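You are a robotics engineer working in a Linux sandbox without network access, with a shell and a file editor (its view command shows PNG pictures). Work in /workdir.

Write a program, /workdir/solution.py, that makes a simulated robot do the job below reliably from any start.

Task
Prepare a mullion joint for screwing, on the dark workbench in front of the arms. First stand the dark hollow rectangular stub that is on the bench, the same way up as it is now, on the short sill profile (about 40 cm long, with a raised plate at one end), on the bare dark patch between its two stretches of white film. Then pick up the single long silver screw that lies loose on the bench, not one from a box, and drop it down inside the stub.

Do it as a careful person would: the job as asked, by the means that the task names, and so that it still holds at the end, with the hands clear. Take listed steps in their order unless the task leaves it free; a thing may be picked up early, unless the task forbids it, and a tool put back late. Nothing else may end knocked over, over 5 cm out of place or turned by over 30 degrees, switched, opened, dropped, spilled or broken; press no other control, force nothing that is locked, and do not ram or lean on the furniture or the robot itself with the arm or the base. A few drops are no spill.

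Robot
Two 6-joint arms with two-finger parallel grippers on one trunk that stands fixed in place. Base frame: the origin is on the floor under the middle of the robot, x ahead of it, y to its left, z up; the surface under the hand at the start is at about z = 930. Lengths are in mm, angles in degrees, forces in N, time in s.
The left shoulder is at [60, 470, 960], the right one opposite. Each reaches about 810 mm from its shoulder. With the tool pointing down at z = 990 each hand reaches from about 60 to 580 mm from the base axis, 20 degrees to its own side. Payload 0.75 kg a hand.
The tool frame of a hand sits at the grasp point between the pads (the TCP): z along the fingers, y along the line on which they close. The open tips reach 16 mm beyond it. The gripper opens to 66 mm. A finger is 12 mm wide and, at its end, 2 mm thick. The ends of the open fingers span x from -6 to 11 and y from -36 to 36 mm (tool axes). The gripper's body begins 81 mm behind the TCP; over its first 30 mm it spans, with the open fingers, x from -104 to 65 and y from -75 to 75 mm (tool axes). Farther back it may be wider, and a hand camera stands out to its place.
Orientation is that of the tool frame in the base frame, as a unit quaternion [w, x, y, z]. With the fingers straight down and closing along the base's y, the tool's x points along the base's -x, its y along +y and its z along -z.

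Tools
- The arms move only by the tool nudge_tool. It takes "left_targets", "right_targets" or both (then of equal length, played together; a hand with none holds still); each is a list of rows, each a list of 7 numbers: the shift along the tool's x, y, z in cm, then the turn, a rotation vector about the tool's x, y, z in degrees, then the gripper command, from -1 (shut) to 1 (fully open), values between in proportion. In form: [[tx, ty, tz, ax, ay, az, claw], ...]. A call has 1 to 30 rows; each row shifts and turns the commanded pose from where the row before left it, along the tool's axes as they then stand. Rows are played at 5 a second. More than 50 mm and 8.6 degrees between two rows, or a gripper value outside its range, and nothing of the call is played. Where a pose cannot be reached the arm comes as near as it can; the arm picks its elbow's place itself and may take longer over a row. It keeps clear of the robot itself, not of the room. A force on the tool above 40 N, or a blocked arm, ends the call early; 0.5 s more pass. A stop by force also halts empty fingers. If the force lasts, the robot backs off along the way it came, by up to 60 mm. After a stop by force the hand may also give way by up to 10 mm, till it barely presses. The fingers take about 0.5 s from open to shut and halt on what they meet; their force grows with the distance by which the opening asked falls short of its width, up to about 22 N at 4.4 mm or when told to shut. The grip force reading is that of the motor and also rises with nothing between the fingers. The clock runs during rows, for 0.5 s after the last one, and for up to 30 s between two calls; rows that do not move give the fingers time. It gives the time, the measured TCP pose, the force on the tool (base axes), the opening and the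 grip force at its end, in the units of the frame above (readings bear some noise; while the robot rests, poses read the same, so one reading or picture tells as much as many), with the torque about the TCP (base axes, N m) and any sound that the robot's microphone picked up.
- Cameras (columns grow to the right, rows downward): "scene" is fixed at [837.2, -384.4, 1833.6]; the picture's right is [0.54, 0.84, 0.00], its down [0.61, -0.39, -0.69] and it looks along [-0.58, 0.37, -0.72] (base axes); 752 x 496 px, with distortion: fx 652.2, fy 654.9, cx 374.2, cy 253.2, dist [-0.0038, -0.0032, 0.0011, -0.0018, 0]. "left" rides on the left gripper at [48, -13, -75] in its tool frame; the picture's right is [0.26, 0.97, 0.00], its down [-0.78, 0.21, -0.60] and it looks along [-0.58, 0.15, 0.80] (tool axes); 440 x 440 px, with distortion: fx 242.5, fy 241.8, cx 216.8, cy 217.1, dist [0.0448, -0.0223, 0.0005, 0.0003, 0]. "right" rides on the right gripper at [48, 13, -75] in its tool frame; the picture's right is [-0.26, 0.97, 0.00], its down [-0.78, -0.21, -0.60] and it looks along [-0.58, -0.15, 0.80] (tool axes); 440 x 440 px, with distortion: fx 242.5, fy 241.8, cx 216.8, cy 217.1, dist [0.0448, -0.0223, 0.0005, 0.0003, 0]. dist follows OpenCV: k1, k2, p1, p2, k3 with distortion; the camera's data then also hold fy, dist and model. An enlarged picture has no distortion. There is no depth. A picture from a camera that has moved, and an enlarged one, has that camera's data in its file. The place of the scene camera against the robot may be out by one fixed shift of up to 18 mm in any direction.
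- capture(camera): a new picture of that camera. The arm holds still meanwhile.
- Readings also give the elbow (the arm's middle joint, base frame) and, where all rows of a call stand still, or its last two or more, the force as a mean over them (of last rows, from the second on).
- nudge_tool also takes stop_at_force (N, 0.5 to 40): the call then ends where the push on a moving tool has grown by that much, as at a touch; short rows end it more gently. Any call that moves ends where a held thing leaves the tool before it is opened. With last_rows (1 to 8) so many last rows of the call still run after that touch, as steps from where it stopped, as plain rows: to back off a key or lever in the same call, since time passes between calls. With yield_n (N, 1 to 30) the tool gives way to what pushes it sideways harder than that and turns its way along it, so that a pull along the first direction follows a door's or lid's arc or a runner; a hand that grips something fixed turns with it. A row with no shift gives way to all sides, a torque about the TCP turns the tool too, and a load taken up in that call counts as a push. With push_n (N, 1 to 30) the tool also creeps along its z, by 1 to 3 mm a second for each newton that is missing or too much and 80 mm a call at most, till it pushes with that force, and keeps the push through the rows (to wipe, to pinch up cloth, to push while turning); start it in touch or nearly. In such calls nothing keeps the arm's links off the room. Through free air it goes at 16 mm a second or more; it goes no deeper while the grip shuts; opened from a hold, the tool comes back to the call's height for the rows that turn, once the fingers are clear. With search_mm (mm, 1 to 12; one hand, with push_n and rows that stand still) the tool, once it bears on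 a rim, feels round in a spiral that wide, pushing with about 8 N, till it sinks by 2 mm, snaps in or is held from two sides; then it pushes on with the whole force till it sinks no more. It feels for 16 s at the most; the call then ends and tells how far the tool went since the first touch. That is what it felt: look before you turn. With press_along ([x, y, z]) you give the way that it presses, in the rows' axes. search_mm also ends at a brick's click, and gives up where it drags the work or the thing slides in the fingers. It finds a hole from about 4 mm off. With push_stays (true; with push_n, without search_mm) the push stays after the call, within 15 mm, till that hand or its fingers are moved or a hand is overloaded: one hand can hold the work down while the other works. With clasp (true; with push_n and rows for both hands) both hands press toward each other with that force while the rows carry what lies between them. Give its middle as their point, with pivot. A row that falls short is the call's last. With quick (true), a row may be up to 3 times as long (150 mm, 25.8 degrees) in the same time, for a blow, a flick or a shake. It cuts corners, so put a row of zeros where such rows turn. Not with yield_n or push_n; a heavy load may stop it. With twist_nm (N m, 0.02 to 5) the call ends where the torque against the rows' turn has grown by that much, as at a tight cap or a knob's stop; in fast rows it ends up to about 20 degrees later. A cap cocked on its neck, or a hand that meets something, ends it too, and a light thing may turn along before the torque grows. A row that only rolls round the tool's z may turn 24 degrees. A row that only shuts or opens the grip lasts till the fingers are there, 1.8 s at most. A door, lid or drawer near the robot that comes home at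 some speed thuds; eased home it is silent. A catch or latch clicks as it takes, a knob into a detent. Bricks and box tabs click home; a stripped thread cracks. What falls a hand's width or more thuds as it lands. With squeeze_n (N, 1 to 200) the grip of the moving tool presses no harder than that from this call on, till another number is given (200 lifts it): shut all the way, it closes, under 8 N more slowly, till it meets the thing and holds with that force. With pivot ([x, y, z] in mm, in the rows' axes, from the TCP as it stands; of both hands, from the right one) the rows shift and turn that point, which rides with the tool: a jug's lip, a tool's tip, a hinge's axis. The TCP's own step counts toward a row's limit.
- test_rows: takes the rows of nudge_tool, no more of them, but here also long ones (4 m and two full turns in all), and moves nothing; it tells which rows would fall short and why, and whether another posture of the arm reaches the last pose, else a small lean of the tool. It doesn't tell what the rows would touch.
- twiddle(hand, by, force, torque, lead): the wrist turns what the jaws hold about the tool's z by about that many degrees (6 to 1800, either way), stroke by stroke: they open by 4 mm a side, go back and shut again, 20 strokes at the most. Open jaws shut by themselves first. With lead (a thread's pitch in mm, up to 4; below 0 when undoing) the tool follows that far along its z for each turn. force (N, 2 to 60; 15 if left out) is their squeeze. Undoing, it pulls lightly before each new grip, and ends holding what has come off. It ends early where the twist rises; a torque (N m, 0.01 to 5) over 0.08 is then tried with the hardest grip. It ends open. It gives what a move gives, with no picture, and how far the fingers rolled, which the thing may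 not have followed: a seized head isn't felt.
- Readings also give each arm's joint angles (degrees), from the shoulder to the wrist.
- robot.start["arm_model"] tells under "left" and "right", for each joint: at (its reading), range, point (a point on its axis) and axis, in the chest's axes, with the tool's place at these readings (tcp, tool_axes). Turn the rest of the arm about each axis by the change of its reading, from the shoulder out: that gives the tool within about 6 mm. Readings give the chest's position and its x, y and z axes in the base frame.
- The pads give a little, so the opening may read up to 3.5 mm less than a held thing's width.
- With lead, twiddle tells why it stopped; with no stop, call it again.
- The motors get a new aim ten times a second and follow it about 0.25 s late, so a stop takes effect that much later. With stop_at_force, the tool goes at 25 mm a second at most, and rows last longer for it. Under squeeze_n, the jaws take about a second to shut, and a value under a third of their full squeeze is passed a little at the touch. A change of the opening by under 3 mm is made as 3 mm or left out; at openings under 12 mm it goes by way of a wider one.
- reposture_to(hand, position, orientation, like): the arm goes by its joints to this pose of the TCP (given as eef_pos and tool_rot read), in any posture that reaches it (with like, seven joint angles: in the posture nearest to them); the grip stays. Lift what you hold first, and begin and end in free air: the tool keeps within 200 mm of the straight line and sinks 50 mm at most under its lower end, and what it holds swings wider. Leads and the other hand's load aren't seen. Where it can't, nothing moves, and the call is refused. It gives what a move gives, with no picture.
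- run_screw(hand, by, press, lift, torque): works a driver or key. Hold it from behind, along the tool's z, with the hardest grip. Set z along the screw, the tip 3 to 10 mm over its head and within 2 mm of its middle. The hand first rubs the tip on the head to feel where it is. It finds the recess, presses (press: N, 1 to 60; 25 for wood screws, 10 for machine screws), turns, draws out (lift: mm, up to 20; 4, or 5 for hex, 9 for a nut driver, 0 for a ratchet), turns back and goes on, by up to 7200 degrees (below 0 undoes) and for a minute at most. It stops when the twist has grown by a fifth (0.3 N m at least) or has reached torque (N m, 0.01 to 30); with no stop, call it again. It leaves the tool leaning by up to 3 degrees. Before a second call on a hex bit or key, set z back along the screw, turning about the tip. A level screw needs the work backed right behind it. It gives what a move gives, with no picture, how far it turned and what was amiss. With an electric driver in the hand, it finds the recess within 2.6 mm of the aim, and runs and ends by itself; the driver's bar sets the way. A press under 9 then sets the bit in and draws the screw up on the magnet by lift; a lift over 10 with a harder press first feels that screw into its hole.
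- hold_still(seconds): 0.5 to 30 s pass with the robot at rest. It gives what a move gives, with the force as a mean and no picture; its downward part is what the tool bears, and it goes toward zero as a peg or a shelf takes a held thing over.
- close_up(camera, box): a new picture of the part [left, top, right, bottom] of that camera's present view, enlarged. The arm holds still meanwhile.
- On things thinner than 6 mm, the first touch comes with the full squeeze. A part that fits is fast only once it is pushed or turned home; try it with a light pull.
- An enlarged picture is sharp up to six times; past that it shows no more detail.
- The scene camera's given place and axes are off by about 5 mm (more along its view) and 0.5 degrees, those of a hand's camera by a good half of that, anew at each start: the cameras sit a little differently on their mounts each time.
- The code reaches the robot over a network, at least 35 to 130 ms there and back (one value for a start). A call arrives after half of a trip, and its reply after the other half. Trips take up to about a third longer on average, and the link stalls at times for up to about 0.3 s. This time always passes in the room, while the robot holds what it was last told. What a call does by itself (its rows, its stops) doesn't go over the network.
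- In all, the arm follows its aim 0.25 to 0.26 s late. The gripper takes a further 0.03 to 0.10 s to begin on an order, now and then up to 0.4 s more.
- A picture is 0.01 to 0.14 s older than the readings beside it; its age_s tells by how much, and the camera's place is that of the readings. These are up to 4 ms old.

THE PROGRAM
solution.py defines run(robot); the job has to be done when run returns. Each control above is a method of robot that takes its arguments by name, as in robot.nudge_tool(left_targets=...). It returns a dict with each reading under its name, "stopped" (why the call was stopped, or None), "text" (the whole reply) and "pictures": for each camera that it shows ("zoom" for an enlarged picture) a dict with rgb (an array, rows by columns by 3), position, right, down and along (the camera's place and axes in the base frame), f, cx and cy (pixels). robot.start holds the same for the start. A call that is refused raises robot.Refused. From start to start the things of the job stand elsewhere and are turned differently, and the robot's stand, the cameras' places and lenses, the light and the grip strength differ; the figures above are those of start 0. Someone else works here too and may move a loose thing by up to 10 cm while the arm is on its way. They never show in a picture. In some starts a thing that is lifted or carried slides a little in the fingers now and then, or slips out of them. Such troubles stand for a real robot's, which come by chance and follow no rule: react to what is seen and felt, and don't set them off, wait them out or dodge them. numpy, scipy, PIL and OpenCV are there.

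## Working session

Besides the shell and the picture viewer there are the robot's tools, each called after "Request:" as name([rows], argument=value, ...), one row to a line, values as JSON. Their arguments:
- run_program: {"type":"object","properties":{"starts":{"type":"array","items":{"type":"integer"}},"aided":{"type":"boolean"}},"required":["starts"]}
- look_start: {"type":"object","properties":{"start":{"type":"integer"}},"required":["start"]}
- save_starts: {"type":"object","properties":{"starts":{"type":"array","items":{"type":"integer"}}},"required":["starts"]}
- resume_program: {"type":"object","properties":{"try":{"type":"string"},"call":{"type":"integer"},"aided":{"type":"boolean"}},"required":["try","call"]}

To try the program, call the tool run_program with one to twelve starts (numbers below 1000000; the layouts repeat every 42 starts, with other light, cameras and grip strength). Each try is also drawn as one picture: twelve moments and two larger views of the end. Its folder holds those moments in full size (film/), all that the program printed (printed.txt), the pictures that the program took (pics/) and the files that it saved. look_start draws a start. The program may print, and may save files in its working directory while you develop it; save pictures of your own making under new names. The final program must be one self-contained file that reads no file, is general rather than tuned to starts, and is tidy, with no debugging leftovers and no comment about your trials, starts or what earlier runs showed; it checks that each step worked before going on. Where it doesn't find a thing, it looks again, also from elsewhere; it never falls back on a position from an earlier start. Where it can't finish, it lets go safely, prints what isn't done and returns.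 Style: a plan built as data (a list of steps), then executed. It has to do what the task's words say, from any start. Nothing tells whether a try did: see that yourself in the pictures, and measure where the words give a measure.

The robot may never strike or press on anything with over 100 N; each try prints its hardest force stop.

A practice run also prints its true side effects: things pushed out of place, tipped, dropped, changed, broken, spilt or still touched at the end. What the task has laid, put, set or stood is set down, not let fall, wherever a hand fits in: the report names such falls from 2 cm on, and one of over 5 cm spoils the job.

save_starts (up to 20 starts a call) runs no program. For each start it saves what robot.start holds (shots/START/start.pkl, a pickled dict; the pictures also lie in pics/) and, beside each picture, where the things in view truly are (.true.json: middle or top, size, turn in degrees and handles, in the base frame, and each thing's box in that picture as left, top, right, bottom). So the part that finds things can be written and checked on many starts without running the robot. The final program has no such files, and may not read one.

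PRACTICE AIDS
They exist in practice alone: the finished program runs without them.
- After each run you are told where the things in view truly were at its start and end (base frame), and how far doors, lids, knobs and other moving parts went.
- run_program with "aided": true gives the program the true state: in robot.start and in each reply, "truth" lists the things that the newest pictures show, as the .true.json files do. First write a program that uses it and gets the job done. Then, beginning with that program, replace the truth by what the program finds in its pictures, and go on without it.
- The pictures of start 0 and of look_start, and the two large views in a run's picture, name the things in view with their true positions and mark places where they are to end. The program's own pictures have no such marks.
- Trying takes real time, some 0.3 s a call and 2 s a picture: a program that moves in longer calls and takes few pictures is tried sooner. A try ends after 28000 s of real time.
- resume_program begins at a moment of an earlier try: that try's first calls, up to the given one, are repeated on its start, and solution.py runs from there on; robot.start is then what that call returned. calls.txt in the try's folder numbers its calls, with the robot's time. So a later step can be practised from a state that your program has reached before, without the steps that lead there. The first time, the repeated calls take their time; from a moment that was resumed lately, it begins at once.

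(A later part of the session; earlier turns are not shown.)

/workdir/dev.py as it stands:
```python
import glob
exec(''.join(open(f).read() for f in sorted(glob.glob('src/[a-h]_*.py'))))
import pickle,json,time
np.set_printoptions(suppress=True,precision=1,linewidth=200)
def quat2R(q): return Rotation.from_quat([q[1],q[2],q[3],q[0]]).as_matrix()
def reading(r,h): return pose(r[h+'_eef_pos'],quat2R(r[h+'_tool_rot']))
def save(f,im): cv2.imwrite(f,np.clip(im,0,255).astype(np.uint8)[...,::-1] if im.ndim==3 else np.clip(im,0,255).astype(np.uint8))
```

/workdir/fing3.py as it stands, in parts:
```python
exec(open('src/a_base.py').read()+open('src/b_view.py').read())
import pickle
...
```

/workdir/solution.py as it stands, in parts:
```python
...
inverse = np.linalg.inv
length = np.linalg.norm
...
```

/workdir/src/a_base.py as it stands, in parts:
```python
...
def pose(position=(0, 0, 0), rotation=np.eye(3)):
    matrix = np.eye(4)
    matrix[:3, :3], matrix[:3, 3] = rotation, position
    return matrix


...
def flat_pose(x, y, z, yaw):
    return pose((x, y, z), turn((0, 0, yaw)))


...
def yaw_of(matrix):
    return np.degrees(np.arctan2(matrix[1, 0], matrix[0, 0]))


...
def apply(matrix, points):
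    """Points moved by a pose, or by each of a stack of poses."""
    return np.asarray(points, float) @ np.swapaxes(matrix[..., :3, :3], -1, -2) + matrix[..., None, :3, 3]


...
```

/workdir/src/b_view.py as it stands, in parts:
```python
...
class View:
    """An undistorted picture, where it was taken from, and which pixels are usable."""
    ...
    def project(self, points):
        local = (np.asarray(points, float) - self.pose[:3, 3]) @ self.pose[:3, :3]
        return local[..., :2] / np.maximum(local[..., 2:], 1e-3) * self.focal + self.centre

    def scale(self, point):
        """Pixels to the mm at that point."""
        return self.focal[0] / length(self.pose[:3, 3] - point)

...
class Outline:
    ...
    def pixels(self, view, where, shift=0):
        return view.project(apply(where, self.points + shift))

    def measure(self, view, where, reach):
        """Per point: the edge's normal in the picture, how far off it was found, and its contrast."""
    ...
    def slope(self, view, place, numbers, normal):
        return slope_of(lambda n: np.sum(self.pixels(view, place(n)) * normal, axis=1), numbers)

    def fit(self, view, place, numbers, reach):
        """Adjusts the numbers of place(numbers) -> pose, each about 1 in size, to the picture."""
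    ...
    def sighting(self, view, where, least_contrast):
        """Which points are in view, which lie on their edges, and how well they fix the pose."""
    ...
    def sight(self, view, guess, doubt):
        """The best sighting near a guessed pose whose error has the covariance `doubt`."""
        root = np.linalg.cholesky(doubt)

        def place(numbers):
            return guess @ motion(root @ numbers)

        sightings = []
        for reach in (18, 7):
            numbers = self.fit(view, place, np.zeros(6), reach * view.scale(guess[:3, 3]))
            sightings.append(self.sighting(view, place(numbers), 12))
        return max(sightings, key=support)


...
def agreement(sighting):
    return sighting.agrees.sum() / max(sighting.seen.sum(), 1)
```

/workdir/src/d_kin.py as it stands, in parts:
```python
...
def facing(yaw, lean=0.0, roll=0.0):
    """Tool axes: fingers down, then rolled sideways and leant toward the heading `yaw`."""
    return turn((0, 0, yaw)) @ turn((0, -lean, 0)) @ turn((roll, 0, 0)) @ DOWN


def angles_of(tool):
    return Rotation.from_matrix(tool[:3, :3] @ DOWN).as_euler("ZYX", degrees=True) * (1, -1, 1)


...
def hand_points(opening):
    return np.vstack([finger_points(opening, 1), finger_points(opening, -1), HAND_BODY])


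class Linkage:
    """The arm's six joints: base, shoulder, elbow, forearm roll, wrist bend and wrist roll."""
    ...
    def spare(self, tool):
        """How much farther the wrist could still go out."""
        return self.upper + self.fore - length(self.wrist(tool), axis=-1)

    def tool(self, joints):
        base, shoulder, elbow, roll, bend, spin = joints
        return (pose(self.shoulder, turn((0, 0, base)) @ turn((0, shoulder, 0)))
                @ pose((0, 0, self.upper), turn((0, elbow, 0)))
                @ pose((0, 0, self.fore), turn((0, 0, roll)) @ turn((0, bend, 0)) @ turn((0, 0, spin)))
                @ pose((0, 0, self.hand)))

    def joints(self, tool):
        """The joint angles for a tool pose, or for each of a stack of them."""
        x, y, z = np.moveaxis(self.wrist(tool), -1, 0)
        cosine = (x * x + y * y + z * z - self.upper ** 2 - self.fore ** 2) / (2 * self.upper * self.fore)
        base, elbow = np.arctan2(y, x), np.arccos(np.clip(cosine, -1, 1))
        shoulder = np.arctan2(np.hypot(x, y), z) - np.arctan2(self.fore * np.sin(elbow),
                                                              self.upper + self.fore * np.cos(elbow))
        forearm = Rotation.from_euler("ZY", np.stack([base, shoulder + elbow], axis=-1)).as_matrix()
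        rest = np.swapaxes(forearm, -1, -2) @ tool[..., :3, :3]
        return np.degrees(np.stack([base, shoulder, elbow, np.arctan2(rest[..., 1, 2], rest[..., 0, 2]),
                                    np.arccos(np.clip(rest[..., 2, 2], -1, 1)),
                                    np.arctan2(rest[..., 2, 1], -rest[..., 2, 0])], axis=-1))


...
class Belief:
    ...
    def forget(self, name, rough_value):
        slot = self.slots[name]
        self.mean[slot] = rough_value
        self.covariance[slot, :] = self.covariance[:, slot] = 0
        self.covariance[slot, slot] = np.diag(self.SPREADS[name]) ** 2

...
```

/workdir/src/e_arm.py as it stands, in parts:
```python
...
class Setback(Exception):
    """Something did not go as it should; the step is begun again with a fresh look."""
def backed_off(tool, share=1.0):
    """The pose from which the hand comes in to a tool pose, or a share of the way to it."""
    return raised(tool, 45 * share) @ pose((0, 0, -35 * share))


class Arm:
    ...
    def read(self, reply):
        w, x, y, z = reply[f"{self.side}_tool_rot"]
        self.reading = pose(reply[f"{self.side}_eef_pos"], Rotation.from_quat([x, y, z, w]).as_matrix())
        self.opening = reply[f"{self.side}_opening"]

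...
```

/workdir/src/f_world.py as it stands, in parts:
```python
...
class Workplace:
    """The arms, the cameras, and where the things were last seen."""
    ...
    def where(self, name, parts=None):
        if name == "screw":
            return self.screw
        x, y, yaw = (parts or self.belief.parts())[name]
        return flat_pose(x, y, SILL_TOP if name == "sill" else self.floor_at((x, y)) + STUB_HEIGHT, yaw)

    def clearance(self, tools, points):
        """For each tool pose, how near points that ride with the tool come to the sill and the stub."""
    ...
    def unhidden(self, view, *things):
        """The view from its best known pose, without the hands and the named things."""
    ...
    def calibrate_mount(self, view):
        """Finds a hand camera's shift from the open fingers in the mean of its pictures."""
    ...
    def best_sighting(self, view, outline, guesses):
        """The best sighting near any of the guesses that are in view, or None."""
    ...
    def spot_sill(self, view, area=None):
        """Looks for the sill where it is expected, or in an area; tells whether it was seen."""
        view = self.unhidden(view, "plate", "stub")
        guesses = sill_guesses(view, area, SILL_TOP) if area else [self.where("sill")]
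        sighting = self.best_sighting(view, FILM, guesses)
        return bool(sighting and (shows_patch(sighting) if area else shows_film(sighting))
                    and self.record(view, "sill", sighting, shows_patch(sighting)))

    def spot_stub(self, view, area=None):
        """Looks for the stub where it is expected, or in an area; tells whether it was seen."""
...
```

```bash
cd /workdir; cat >> dev.py <<'E'
def draw(view,outline=None,s=None,extra=None):
    im=np.repeat(np.clip(255*(np.maximum(view.gray,0)/255)**0.7,0,255)[...,None],3,2).astype(np.uint8); im[view.clear<0.5]=im[view.clear<0.5]*np.array([1,.6,.6])
    im=np.ascontiguousarray(im)
    if extra is not None:
        for p in view.project(extra): cv2.circle(im,(int(np.clip(p[0],-999,2999)),int(np.clip(p[1],-999,2999))),0,(0,120,255),-1)
    if s is not None:
        for p,a,b in zip(outline.pixels(view,view.pose@s.relative),s.seen,s.agrees):
            if a: cv2.circle(im,(int(round(p[0])),int(round(p[1]))),1,(0,255,0) if b else (255,0,0),-1)
        cv2.putText(im,'seen %.2f agr %.2f n %d'%(s.seen.mean(),agreement(s),s.agrees.sum()),(5,430),0,.5,(255,255,0))
    return im
def sheet(f,ims,n,H=None):
    if H: ims=[cv2.resize(i,(int(i.shape[1]*H/i.shape[0]),H),interpolation=cv2.INTER_AREA) for i in ims]
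    rows=[np.hstack(ims[i:i+n]) for i in range(0,len(ims),n)]; W=max(r.shape[1] for r in rows)
    save(f,np.vstack([np.pad(r,((0,0),(0,W-r.shape[1]),(0,0))) for r in rows]))
E
cat > t13.py <<'E'
from dev import *
import sys
class Fake: pass
ims=[]
for s in (0,6,13,18,26,30,40,47):
    r=Fake(); r.start=pickle.load(open(f'shots/{s}/start.pkl','rb')); W=Workplace(r)
    V={c:View(c,p) for c,p in r.start['pictures'].items()}
    a=W.spot_sill(V['scene'],WORK_AREA); b=W.spot_stub(V['scene'],WORK_AREA)
    W.calibrate_mount(V['left'])
    v=W.unhidden(V['left'])
    for o,n in((RIM,'stub'),(FILM,'sill')):
        g=W.where(n); ims.append(draw(v,o,W.best_sighting(v,o,[g]),apply(g,o.points)))
sheet('v/a.png',ims,4)
E
python t13.py
```

```text
(no output)
```

View /workdir/v/a.png

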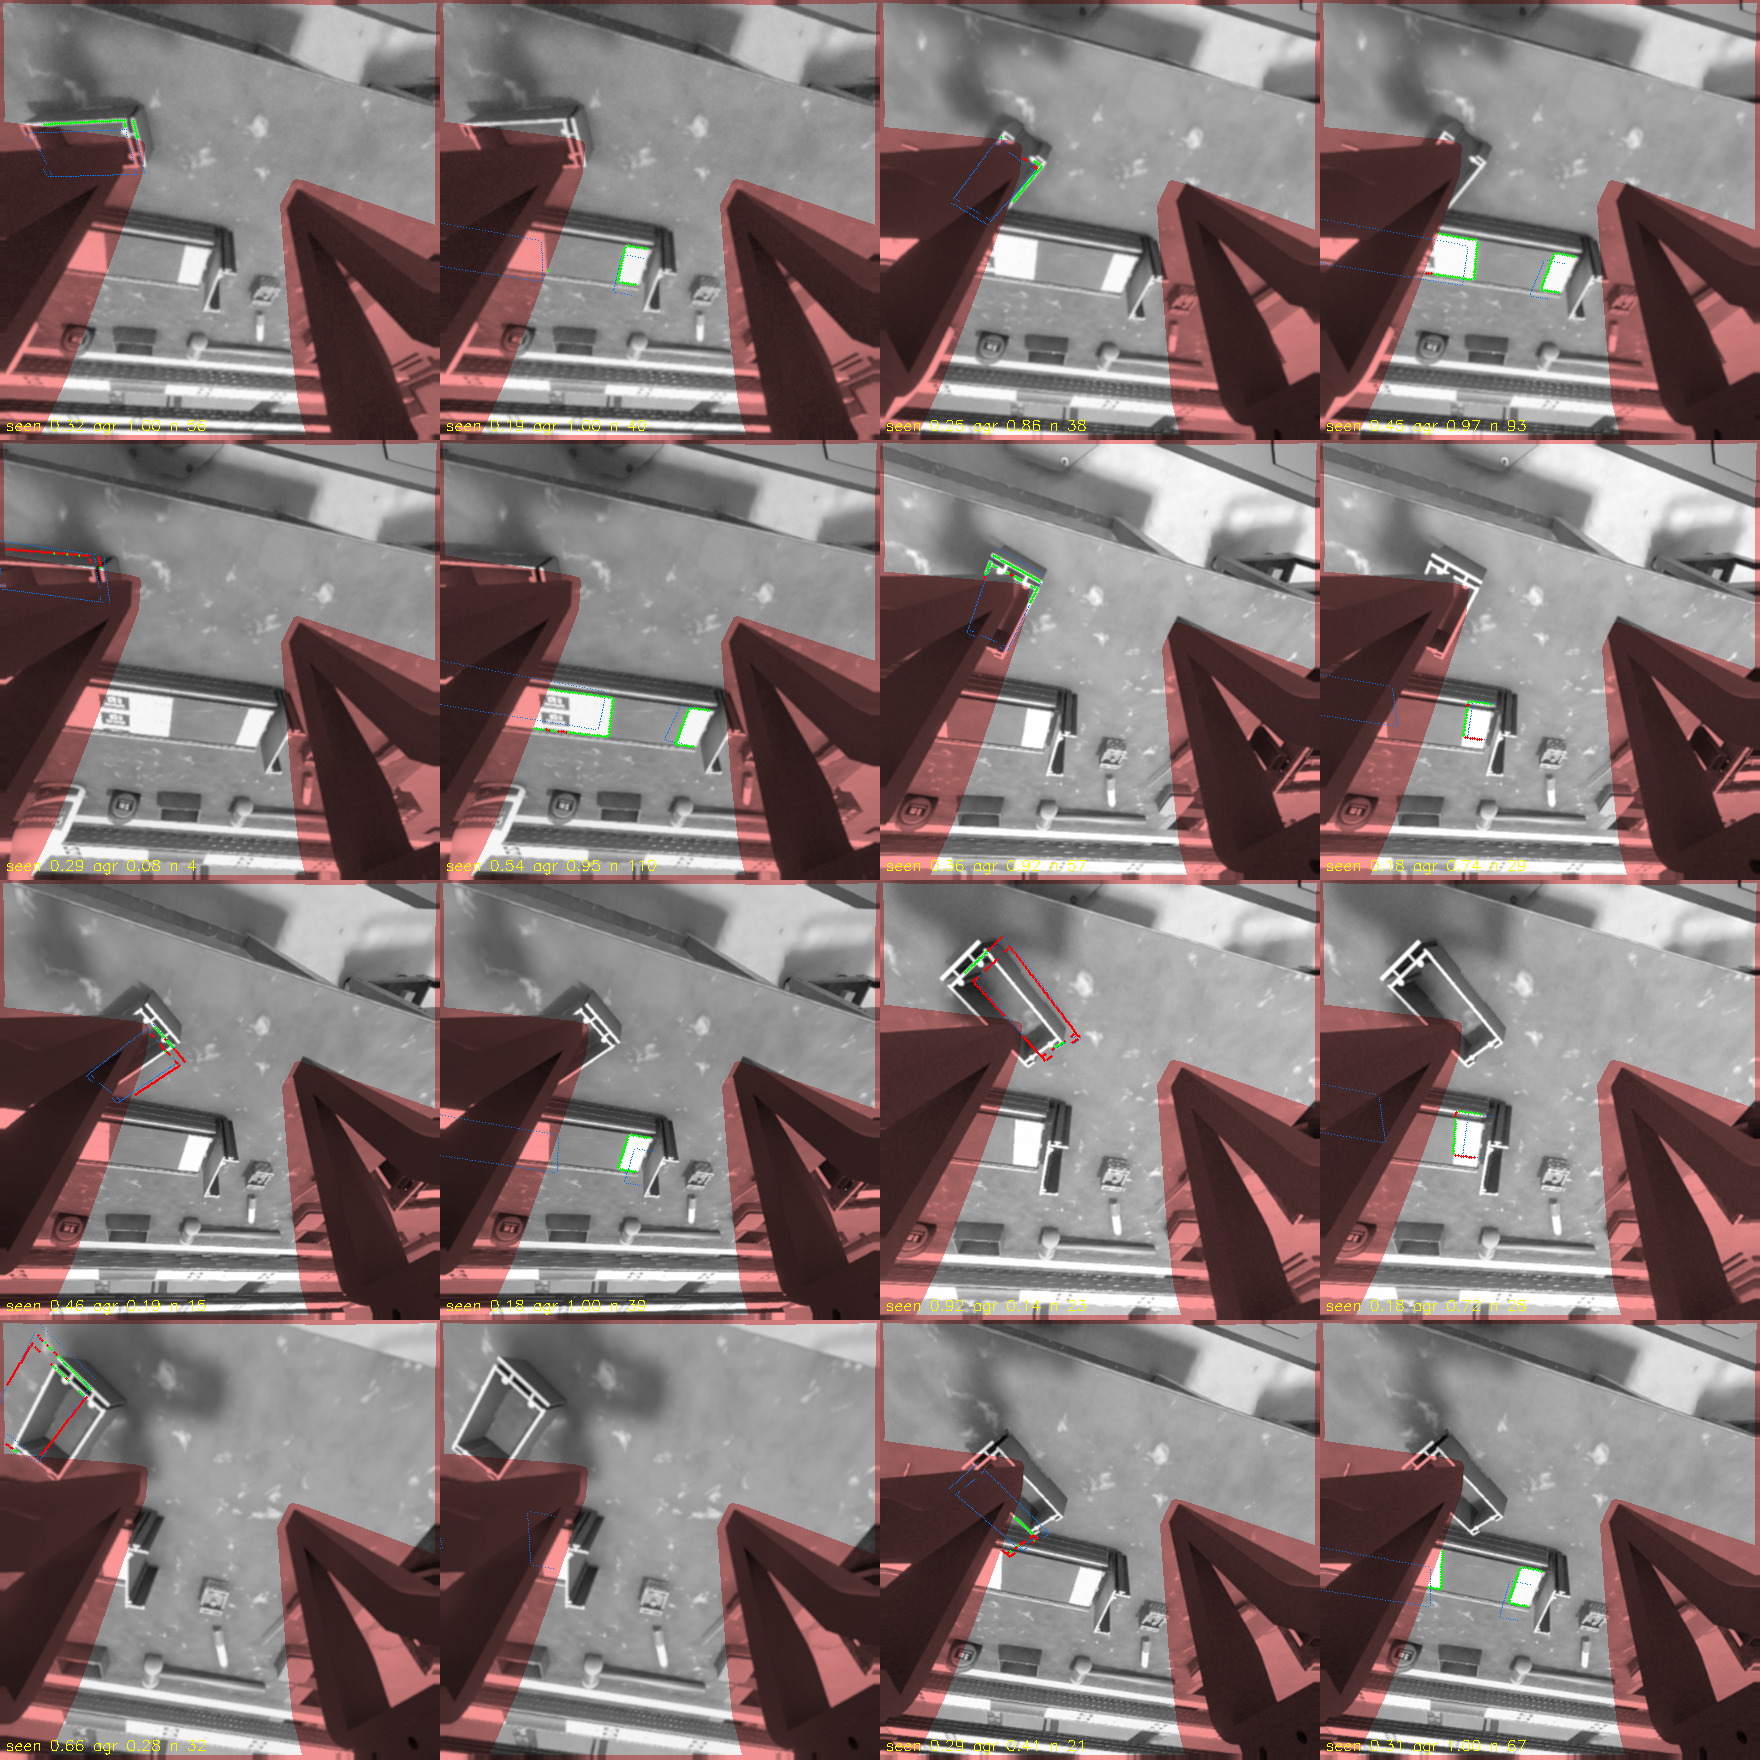

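```bash
cd /workdir; python - <<'E'
s=open('src/b_view.py').read()
s=s.replace('''        sightings = []
        for reach in (18, 7):
            numbers = self.fit(view, place, np.zeros(6), reach * view.scale(guess[:3, 3]))
            sightings.append(self.sighting(view, place(numbers), 12))
        return max(sightings, key=support)
''','''        normal = self.measure(view, guess, 1)[0]
        spread = np.median(length(self.slope(view, place, np.zeros(6), normal), axis=1))
        fits = [self.fit(view, place, np.zeros(6), min(share * spread, 60)) for share in (2.5, 1.2, 0.4)]
        return max((self.sighting(view, place(numbers), 12) for numbers in fits), key=support)
''')
open('src/b_view.py','w').write(s)
E
cat > src/g_plan.py <<'E'


# ---------------------------------------------------------------- choosing grasps and routes

# A set of tool poses in a thing's frame, each with the opening to come in with and a cost.
Holds = namedtuple("Holds", "poses openings costs")
# One carry: the arm, its pose in the thing's frame, and the thing's pose on the way or at its goal.
Leg = namedtuple("Leg", "cost arm hold opening end")


def holds(entries):
    return Holds(*map(np.array, zip(*entries)))


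def fingertips_at(point, yaw, lean):
    """The tool pose that has the lowest corner of the fingertips at a point."""
    return pose(point, facing(yaw, lean)) @ pose((-FINGER[0, 2], 0, -FINGER[0, 0]))


HOLDS = {
    "stub": holds(
        (flat_pose(0, 0, 0, flip) @ pose((-offset, 0, -depth), facing(0, lean)), WIDE_OPEN,
         (lean / 30) ** 2 + (offset / 14) ** 2 + (22 - depth) / 5)
        for flip, lean, offset, depth in product((0, 180), range(0, 56, 5), (0, 10, 20, 30), (22, 12))),
    "screw": holds(
        (flat_pose(0, side, 0, flip + skew) @ fingertips_at((-4, 0, -SCREW_LEVEL), 0, lean), opening,
         (lean / 25) ** 2 + (skew / 12) ** 2 + 8 / (opening / 2 - abs(side)))
        for flip, skew, lean, (opening, side) in product(
            (0, 180), (0, -12, 12, -24, 24), range(0, 51, 10), ((28, 0), (18, 0), (18, 3), (18, -3), (12, 0)))),
}

# Where the fingers may let the screw go, in the stub's frame.
DROPS = holds(
    (flat_pose(0, 0, 0, flip) @ fingertips_at((along, 0, -depth), skew, lean), 13,
     (lean / 45) ** 2 + (skew / 12) ** 2 + (28 - depth) / 8 + (along / 20) ** 2)
    for flip, skew, lean, depth, along in product(
        (0, 180), (0, -10, 10, -20, 20), range(0, 61, 10), (28, 18, 8), (-15, -4, 8)))

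# Where the stub may stand, in the sill's frame: across it, and squarely if that can be reached.
SEATS = holds((flat_pose(-5, 0, STUB_HEIGHT, across + skew), 0, (skew / 9) ** 2)
              for across, skew in product((90, -90), range(-25, 26, 5)))
SEAT_TOLERANCE = 8.0
DETOUR_COST = 10.0


def strain(arm, tools):
    return np.maximum(arm.strain(tools), arm.strain(backed_off(tools)))


def effort(place, arm, frame, options, load=Arm.NO_LOAD):
    """For each of the options in that frame, its cost with reach and room; infinite if it has none."""
    tools = frame @ options.poses
    costs = options.costs + strain(arm, tools)
    for opening in set(options.openings):
        chosen = np.isfinite(costs) & (options.openings == opening)
        if chosen.any():
            points = np.vstack([hand_points(opening), load])
            room = np.min([place.clearance(backed_off(tools[chosen], share), points) for share in (0, 0.25)], axis=0)
            costs[chosen] += np.where(room > 1, 16 / np.maximum(room, 1), np.inf)
    return costs


def finish(place, name, arm):
    """For each hold: the cost of ending the thing's carry with it, and the thing's pose there."""
    count = len(HOLDS[name].costs)
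    if name == "screw":
        return np.full(count, effort(place, arm, place.where("stub"), DROPS).min()), [None] * count
    seats = place.where("sill") @ SEATS.poses
    costs = SEATS.costs[:, None] + strain(arm, seats[:, None] @ HOLDS[name].poses)
    return costs.min(axis=0), seats[costs.argmin(axis=0)]


def free_spots(place, name):
    """Poses for a thing on the bench, along the robot's side of the sill and clear of the other."""
    sill, other = place.where("sill"), "screw" if name == "stub" else "stub"
    side = np.sign(inverse(sill)[1, 3])
    height = BENCH - SILL_TOP + (STUB_HEIGHT if name == "stub" else SCREW_LEVEL)
    spots = sill @ np.array([flat_pose(x, side * y, height, yaw)
                             for x, y, yaw in product(range(-300, 301, 50), (160, 205), range(0, 360, 30))])
    if other in place.known:
        spots = spots[length(spots[:, :2, 3] - place.where(other)[:2, 3], axis=1) > 125]
    return spots


def next_leg(place, name):
    """The easiest carry to a thing's goal, or to a spot on the bench from which that is easier."""
    options, start = HOLDS[name], place.where(name)
    arms = list(place.arms.values())
    picks = np.array([effort(place, arm, start, options) for arm in arms])
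    finishes, ends = zip(*(finish(place, name, arm) for arm in arms))
    costs = picks + finishes
    who, hold = np.unravel_index(np.argmin(costs), costs.shape)
    leg = Leg(costs[who, hold], arms[who], options.poses[hold], options.openings[hold], ends[who][hold])
    if leg.cost > 2 * DETOUR_COST:
        spots = free_spots(place, name)
        there = np.array([strain(arm, spots[:, None] @ options.poses) for arm in arms])
        onward = (there + options.costs + np.array(finishes)[:, None]).min(axis=(0, 2))
        onward += DETOUR_COST + length(spots[:, :2, 3] - start[:2, 3], axis=1) / 100
        costs = picks[:, None] + there + onward[:, None]
        who, spot, hold = np.unravel_index(np.argmin(costs), costs.shape)
        if costs[who, spot, hold] < leg.cost:
            leg = Leg(costs[who, spot, hold], arms[who], options.poses[hold], options.openings[hold], spots[spot])
    if not np.isfinite(leg.cost):
        raise Setback(f"no hand can take the {name} to its goal from where it is")
    return leg


def viewpoint(arm, point):
    """The cost and the tool pose of a high view with the point in the clear part of the picture."""
    heading = arm.linkage.heading(point)
    costs, tools = map(np.array, zip(*(
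        (lean / 20 + distance / 40, pose(point, facing(heading, lean)) @ pose((0, 0, -distance)))
        for lean, distance in product(range(0, 61, 5), range(110, 321, 30)))))
    costs += arm.strain(tools) + np.where(tools[:, 2, 3] > SILL_TOP + 105, 0, np.inf)
    return costs.min(), tools[costs.argmin()]
E
cat > t14.py <<'E'
from dev import *
import sys
class Fake: pass
def truth(s): return {x['name']:x for x in json.load(open(f'shots/{s}/pics/000_scene.true.json'))['things']}
def show(W,name,leg):
    T=W.where(name)@leg.hold; a=leg.arm
    s='%s c%.0f lean %.0f off %s op %d q%s sp %.0f'%(a.side[0],leg.cost,angles_of(T)[1],np.round(leg.hold[:3,3]).astype(int),leg.opening,np.round(a.linkage.joints(T)[3:]).astype(int),a.linkage.spare(backed_off(T)))
    if leg.end is not None:
        E=leg.end@leg.hold
        s+=' -> %s y%.0f q%s sp %.0f'%(np.round(leg.end[:2,3]).astype(int),angles_of(E)[0],np.round(a.linkage.joints(E)[3:]).astype(int),a.linkage.spare(backed_off(E)))
    return s
for s in range(int(sys.argv[1]),int(sys.argv[2])):
    r=Fake(); r.start=pickle.load(open(f'shots/{s}/start.pkl','rb')); W=Workplace(r); g=truth(s); t0=time.time()
    st=g['grey mullion stub']; si=g['sill profile top']['top']; sc=g['long screw']
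    W.belief.forget('sill',(si[0],si[1]+21.5,90)); W.belief.forget('stub',(*st['centre'][:2],st['yaw'])); W.screw=flat_pose(*sc['centre'][:2],933.5,sc['yaw']); W.known={'sill','stub','screw'}
    out=[]
    for name in('stub','screw'):
        for k in range(3):
            try: leg=next_leg(W,name)
            except Setback as e: out.append(str(e)); break
            out.append(name[:2]+' '+show(W,name,leg))
            if name=='stub':
                W.belief.forget('stub',(*leg.end[:2,3],yaw_of(leg.end)))
                if leg.end[2,3]>1000: break
            elif leg.end is None:
                c=effort(W,leg.arm,W.where('stub'),DROPS); T=W.where('stub')@DROPS.poses[c.argmin()]; out[-1]+=' drop c%.0f lean %.0f tipz %.0f'%(c.min(),angles_of(T)[1],apply(T,[(7,0,16.5)])[0,2]-1025); break
            else: W.screw=leg.end
    print(s,'%.1fs'%(time.time()-t0),'\n     '.join(out))
E
(python t14.py 0 21 > v/a.txt 2>&1 & python t14.py 21 42 > v/b.txt 2>&1; wait); cat v/a.txt v/b.txt
```

```text
Traceback (most recent call last):
  File "/workdir/t14.py", line 19, in <module>
    try: leg=next_leg(W,name)
             ~~~~~~~~^^^^^^^^
  File "<string>", line 881, in next_leg
  File "<string>", line 881, in <genexpr>
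  File "<string>", line 860, in finish
  File "<string>", line 838, in strain
  File "<string>", line 559, in strain
  File "<string>", line 457, in joints
  File "scipy/spatial/transform/_rotation.pyx", line 1428, in scipy.spatial.transform._rotation.Rotation.from_euler
  File "scipy/spatial/transform/_rotation.pyx", line 541, in scipy.spatial.transform._rotation._format_angles
ValueError: Expected `angles` to be at most 2-dimensional with width equal to number of axes specified, got (22, 192, 2) for shape
Traceback (most recent call last):
  File "/workdir/t14.py", line 19, in <module>
    try: leg=next_leg(W,name)
             ~~~~~~~~^^^^^^^^
  File "<string>", line 881, in next_leg
  File "<string>", line 881, in <genexpr>
  File "<string>", line 860, in finish
  File "<string>", line 838, in strain
  File "<string>", line 559, in strain
  File "<string>", line 457, in joints
  File "scipy/spatial/transform/_rotation.pyx", line 1428, in scipy.spatial.transform._rotation.Rotation.from_euler
  File "scipy/spatial/transform/_rotation.pyx", line 541, in scipy.spatial.transform._rotation._format_angles
ValueError: Expected `angles` to be at most 2-dimensional with width equal to number of axes specified, got (22, 192, 2) for shape
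```

```bash
cd /workdir; python - <<'E'
s=open('src/d_kin.py').read()
s=s.replace('''        forearm = Rotation.from_euler("ZY", np.stack([base, shoulder + elbow], axis=-1)).as_matrix()
        rest = np.swapaxes(forearm, -1, -2) @ tool[..., :3, :3]
''','''        side = np.stack([-np.sin(base), np.cos(base), 0 * base], axis=-1)
        out, down = np.sin(shoulder + elbow), np.cos(shoulder + elbow)
        forearm = np.stack([out * np.cos(base), out * np.sin(base), down], axis=-1)
        rest = np.stack([np.cross(side, forearm), side, forearm], axis=-2) @ tool[..., :3, :3]
''').replace("out, down = np.sin","out, up = np.sin").replace("np.sin(base), down]","np.sin(base), up]")
open('src/d_kin.py','w').write(s)
E
python - <<'E'
import os; os.chdir('/workdir')
exec(open('dev.py').read())
d=pickle.load(open('shots/4/start.pkl','rb')); K=Linkage(d['arm_model']['left'],d['chest position'])
q=np.array([-30,40,70,25,60,-80.]); print(K.joints(K.tool(q)), K.joints(np.array([[K.tool(q)]*2]*3)).shape)
E
(python t14.py 0 21 > v/a.txt 2>&1 & python t14.py 21 42 > v/b.txt 2>&1; wait); cat v/a.txt v/b.txt
```

```text
[-30.  40.  70.  25.  60. -80.] (3, 2, 6)
0 0.2s st l c5 lean 20 off [  0   0 -22] op 66 q[-15  53  45] sp 169 -> [550 256] y-0 q[ 10  68 -29] sp 50
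     sc l c8 lean 20 off [-3  0 14] op 28 q[-13  65  42] sp 54 drop c5 lean 20 tipz -28
1 0.2s st l c5 lean 20 off [  0   0 -22] op 66 q[ 17  54 -52] sp 199 -> [550 256] y0 q[ 10  68 -29] sp 50
     sc l c8 lean 20 off [ 3  0 14] op 28 q[-18  70  63] sp 53 drop c5 lean 20 tipz -28
2 0.6s st l c10 lean 40 off [-10   0 -22] op 66 q[ 34  27 -49] sp 232 -> [550  56] y-5 q[ 30  62 -51] sp 23
     sc r c25 lean 10 off [ 0  0 14] op 28 q[-5 65 29] sp 97 -> [345 -88] y120 q[ 10  74 -73] sp 74
     sc l c12 lean 30 off [ 6  0 14] op 28 q[ 2 51 -5] sp 50 drop c9 lean 50 tipz -8
3 0.2s st l c7 lean 35 off [  0   0 -22] op 66 q[-36  68  86] sp 80 -> [600 206] y-0 q[ 21  57 -39] sp 47
     sc l c17 lean 40 off [-8  4 14] op 28 q[ 37  67 -69] sp 21 drop c7 lean 40 tipz -8
4 0.2s st l c9 lean 40 off [-10   0 -22] op 66 q[ 26  35 -40] sp 118 -> [550  56] y-5 q[ 30  62 -51] sp 23
     sc l c16 lean 40 off [-9  0 14] op 28 q[ 2 51 -2] sp 15 drop c9 lean 50 tipz -8
5 0.2s st l c6 lean 20 off [  0   0 -22] op 66 q[  20   76 -102] sp 104 -> [550 256] y-0 q[ 10  68 -29] sp 50
     sc l c8 lean 20 off [-3  0 14] op 28 q[ 10  63 -30] sp 49 drop c5 lean 20 tipz -28
6 0.2s st l c5 lean 25 off [  0   0 -22] op 66 q[ 12  49 -27] sp 118 -> [550 206] y0 q[ 15  66 -37] sp 47
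     sc l c10 lean 30 off [ 6  0 14] op 28 q[-25  66  59] sp 33 drop c6 lean 20 tipz -28
7 0.2s st l c6 lean 30 off [  0   0 -22] op 66 q[-23  39  43] sp 250 -> [550 156] y0 q[ 20  64 -44] sp 38
     sc l c13 lean 40 off [-9  2 14] op 28 q[ 36  59 -63] sp 40 drop c7 lean 40 tipz -8
8 0.2s st l c5 lean 15 off [  0   0 -22] op 66 q[ 16  66 -78] sp 159 -> [550 306] y0 q[  5  72 -21] sp 49
     sc l c7 lean 20 off [ 3  0 14] op 28 q[-9 58 25] sp 81 drop c4 lean 20 tipz -28
9 0.2s st l c9 lean 45 off [  0   0 -22] op 66 q[ 50  59 -94] sp 129 -> [550  56] y-5 q[ 36  57 -56] sp 32
     sc l c15 lean 40 off [-9  0 14] op 28 q[ 20  53 -32] sp 20 drop c9 lean 50 tipz -8
10 0.5s st l c10 lean 50 off [  0   0 -22] op 66 q[-49  90 106] sp 33 -> [650 156] y-5 q[ 33  44 -45] sp 45
     sc r c29 lean 30 off [ 6  0 14] op 28 q[ 16  54 -33] sp 53 -> [445  12] y90 q[ 23  64 -52] sp 30
     sc l c12 lean 30 off [-6  0 14] op 28 q[-25  62  55] sp 44 drop c9 lean 50 tipz -8
11 0.5s st l c14 lean 55 off [ 10   0 -22] op 66 q[  61   67 -107] sp 122 -> [600   6] y-10 q[ 41  53 -53] sp 15
     sc r c35 lean 20 off [-3  3 14] op 18 q[ 19  67 -66] sp 75 -> [395 -38] y90 q[ 15  64 -47] sp 62
     sc l c18 lean 30 off [ 6  0 14] op 28 q[-22  59  47] sp 44 drop c14 lean 50 tipz -8
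12 0.2s st l c6 lean 25 off [  0   0 -22] op 66 q[ 27  62 -81] sp 151 -> [550 206] y0 q[ 15  66 -37] sp 47
     sc l c12 lean 30 off [ 6  1 14] op 28 q[-29  74  76] sp 29 drop c6 lean 20 tipz -28
13 0.2s st l c5 lean 25 off [  0   0 -22] op 66 q[-17  53  42] sp 112 -> [550 256] y-0 q[ 13  61 -32] sp 68
     sc l c7 lean 20 off [-3  0 14] op 28 q[ 13  63 -40] sp 59 drop c5 lean 20 tipz -28
14 0.1s st l c9 lean 45 off [  0   0 -22] op 66 q[-48  56  85] sp 101 -> [600 106] y-5 q[ 32  53 -48] sp 34
     sc l c16 lean 40 off [ 9  2 14] op 28 q[-9 50 14] sp 18 drop c9 lean 50 tipz -8
15 0.1s st l c9 lean 45 off [  0   0 -22] op 66 q[ 44  31 -62] sp 162 -> [650 156] y-5 q[ 26  51 -38] sp 28
     sc l c18 lean 50 off [12  3 12] op 28 q[-41  47  58] sp 37 drop c9 lean 50 tipz -8
16 0.2s st l c5 lean 20 off [  0   0 -22] op 66 q[ 19  56 -61] sp 200 -> [550 256] y-0 q[ 10  68 -29] sp 50
     sc l c9 lean 30 off [ 6  0 14] op 18 q[-12  46  23] sp 91 drop c5 lean 20 tipz -28
17 0.1s st l c4 lean 25 off [  0   0 -22] op 66 q[ 0 43  1] sp 171 -> [550 256] y-0 q[ 13  61 -32] sp 69
     sc l c9 lean 30 off [ 6  0 14] op 28 q[-20  53  41] sp 71 drop c5 lean 20 tipz -28
18 0.4s st l c9 lean 40 off [ 10   0 -22] op 66 q[ 42  38 -67] sp 187 -> [600 106] y-5 q[ 26  59 -44] sp 25
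     sc r c27 lean 30 off [-6  0 14] op 28 q[-1 43  2] sp 100 -> [395  12] y90 q[ 23  57 -51] sp 62
     sc l c11 lean 20 off [ 3  0 14] op 28 q[-14  67  45] sp 43 drop c9 lean 50 tipz -8
19 0.4s st l c14 lean 55 off [-10   0 -22] op 66 q[-59  70 102] sp 89 -> [600   6] y-10 q[ 41  53 -53] sp 15
     sc r c33 lean 10 off [ 0  0 14] op 28 q[ 10  80 -87] sp 47 -> [395 -88] y120 q[ 10  79 -77] sp 44
     sc l c17 lean 30 off [-6  0 14] op 28 q[-1 56  1] sp 28 drop c13 lean 50 tipz -8
20 0.1s st l c9 lean 45 off [  0   0 -22] op 66 q[-48  73 104] sp 110 -> [600 106] y-5 q[ 32  53 -48] sp 34
     sc l c18 lean 50 off [-12  -3  12] op 28 q[-25  35  33] sp 44 drop c9 lean 50 tipz -8
21 0.2s st l c5 lean 20 off [  0   0 -22] op 66 q[-19  61  65] sp 136 -> [550 256] y0 q[ 10  68 -29] sp 50
     sc l c8 lean 20 off [ 3  0 14] op 28 q[ 17  73 -58] sp 29 drop c5 lean 20 tipz -28
22 0.2s st l c6 lean 30 off [  0   0 -22] op 66 q[-12  37  23] sp 195 -> [550 156] y0 q[ 20  64 -44] sp 38
     sc l c11 lean 30 off [-6  0 14] op 28 q[ 11  57 -22] sp 28 drop c7 lean 40 tipz -8
23 0.2s st l c11 lean 10 off [  0   0 -12] op 66 q[-10  70  67] sp 121 -> [550 256] y-5 q[  3  84 -20] sp 11
     sc l c10 lean 30 off [-6  1 14] op 28 q[ 30  76 -83] sp 34 drop c5 lean 20 tipz -28
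24 0.2s st l c6 lean 20 off [  0   0 -22] op 66 q[-21  73  92] sp 105 -> [550 256] y-0 q[ 10  68 -29] sp 50
     sc l c11 lean 20 off [-3  1 14] op 28 q[ 20  85 -89] sp 16 drop c5 lean 20 tipz -28
25 0.2s st l c6 lean 30 off [  0   0 -22] op 66 q[ 31  49 -69] sp 198 -> [550 156] y-0 q[ 20  64 -44] sp 38
     sc l c14 lean 40 off [ 9  2 14] op 18 q[-22  47  36] sp 44 drop c7 lean 40 tipz -8
26 0.2s st l c5 lean 25 off [  0   0 -22] op 66 q[-4 42  9] sp 179 -> [600 256] y-0 q[ 11  67 -28] sp 31
     sc l c9 lean 20 off [ 3  0 14] op 28 q[-2 64  7] sp 34 drop c6 lean 40 tipz -8
27 0.5s st l c9 lean 45 off [  0   0 -22] op 66 q[-46  79  98] sp 48 -> [550  56] y-5 q[ 36  57 -56] sp 32
     sc r c26 lean 20 off [-3  0 14] op 28 q[-4 53 10] sp 112 -> [345 -38] y90 q[ 14  60 -44] sp 89
     sc l c12 lean 20 off [ 3  0 14] op 28 q[-12  67  36] sp 34 drop c9 lean 50 tipz -8
28 0.2s st l c9 lean 45 off [  0   0 -22] op 66 q[-37  48  57] sp 56 -> [550  56] y-5 q[ 36  57 -56] sp 32
     sc l c19 lean 50 off [-12   3  12] op 28 q[ 11  38 -15] sp 25 drop c9 lean 50 tipz -8
29 0.4s st r c15 lean 55 off [-20   0 -22] op 66 q[-63  56  99] sp 121 -> [650 -44] y10 q[-37  49  48] sp 17
     sc r c27 lean 20 off [-3  0 14] op 28 q[ 19  72 -70] sp 54 drop c24 lean 60 tipz -8
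30 0.5s st l c9 lean 45 off [  0   0 -22] op 66 q[-45  81 110] sp 90 -> [550  56] y-5 q[ 36  57 -56] sp 32
     sc r c30 lean 30 off [ 6 -4 14] op 18 q[ 27  52 -59] sp 113 -> [345  12] y78 q[ 16  45 -31] sp 104
     sc l c11 lean 20 off [-3  0 14] op 28 q[-13  62  41] sp 71 drop c9 lean 50 tipz -8
31 0.4s st l c9 lean 45 off [  0   0 -22] op 66 q[-47  71  91] sp 58 -> [600 106] y-5 q[ 32  53 -48] sp 34
     sc r c26 lean 20 off [ 3  0 14] op 28 q[  5  57 -15] sp 80 -> [395 -38] y90 q[ 15  65 -48] sp 60
     sc l c12 lean 30 off [-6  0 14] op 28 q[-22  59  47] sp 44 drop c9 lean 50 tipz -8
32 0.1s st l c9 lean 45 off [  0   0 -22] op 66 q[ 48  62 -87] sp 81 -> [600 106] y-5 q[ 32  53 -48] sp 34
     sc l c14 lean 40 off [-9  0 14] op 28 q[ 5 46 -7] sp 31 drop c9 lean 50 tipz -8
33 0.4s st l c13 lean 55 off [ 10   0 -22] op 66 q[-64  53  98] sp 128 -> [650  56] y-10 q[ 36  48 -46] sp 18
     sc r c37 lean 40 off [ 9  0 14] op 28 q[-40  76  87] sp 27 -> [445  12] y90 q[ 36  54 -64] sp 61
     sc l c18 lean 30 off [-6  0 14] op 28 q[-25  62  55] sp 44 drop c14 lean 50 tipz -8
34 0.4s st r c15 lean 55 off [-20   0 -22] op 66 q[-74  47 111] sp 247 -> [650 -44] y10 q[-37  49  48] sp 17
     sc r c26 lean 10 off [ 0  0 14] op 28 q[-9 75 66] sp 56 drop c24 lean 60 tipz -8
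35 0.5s st r c27 lean 35 off [  0   0 -22] op 66 q[-12  44  20] sp 70 -> [445  12] y90 q[ 28  61 -56] sp 37
     st l c13 lean 55 off [ 10   0 -22] op 66 q[-63  48  90] sp 110 -> [650  56] y-10 q[ 36  48 -46] sp 18
     sc r c35 lean 30 off [ 6 -1 14] op 28 q[ 28  66 -69] sp 52 -> [445  12] y78 q[ 18  57 -39] sp 45
     sc l c18 lean 30 off [-6  0 14] op 28 q[-25  62  55] sp 44 drop c14 lean 50 tipz -8
36 0.2s st l c7 lean 20 off [  0   0 -22] op 66 q[  15   88 -135] sp 89 -> [550 256] y0 q[ 10  68 -29] sp 50
     sc l c7 lean 20 off [ 3  0 14] op 28 q[-1 56  2] sp 85 drop c5 lean 20 tipz -28
37 0.2s st l c6 lean 30 off [  0   0 -22] op 66 q[-30  51  68] sp 175 -> [550 156] y-0 q[ 20  64 -44] sp 38
     sc l c13 lean 40 off [ 9 -2 14] op 28 q[ 34  55 -58] sp 44 drop c7 lean 40 tipz -8
38 0.4s st l c9 lean 45 off [  0   0 -22] op 66 q[-53  49  90] sp 172 -> [600 106] y-5 q[ 32  53 -48] sp 34
     sc l c21 lean 50 off [11  5 12] op 28 q[-35  43  48] sp 33 drop c9 lean 50 tipz -8
39 0.5s st l c25 lean 20 off [  0   0 -22] op 66 q[ 0 56  0] sp 89 -> [445 112] y-0 q[ 16  66 -54] sp 67
     st l c13 lean 55 off [ 10   0 -22] op 66 q[  68   50 -102] sp 166 -> [650  56] y-10 q[ 36  48 -46] sp 18
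     sc r c40 lean 30 off [-6  6 14] op 18 q[ 29  70 -74] sp 43 -> [445 -38] y96 q[ 28  64 -65] sp 52
     sc l c17 lean 30 off [ 6  0 14] op 28 q[-5 54 11] sp 39 drop c14 lean 50 tipz -8
40 0.2s st l c4 lean 25 off [  0   0 -22] op 66 q[-3 40  6] sp 229 -> [550 256] y-0 q[ 13  61 -32] sp 69
     sc l c7 lean 20 off [-3  0 14] op 28 q[ 15  63 -47] sp 71 drop c5 lean 20 tipz -28
41 0.2s st l c6 lean 30 off [  0   0 -22] op 66 q[-24  48  50] sp 127 -> [550 156] y0 q[ 20  64 -44] sp 38
     sc l c20 lean 50 off [-11   5  12] op 28 q[ 51  72 -86] sp 25 drop c7 lean 40 tipz -8
```

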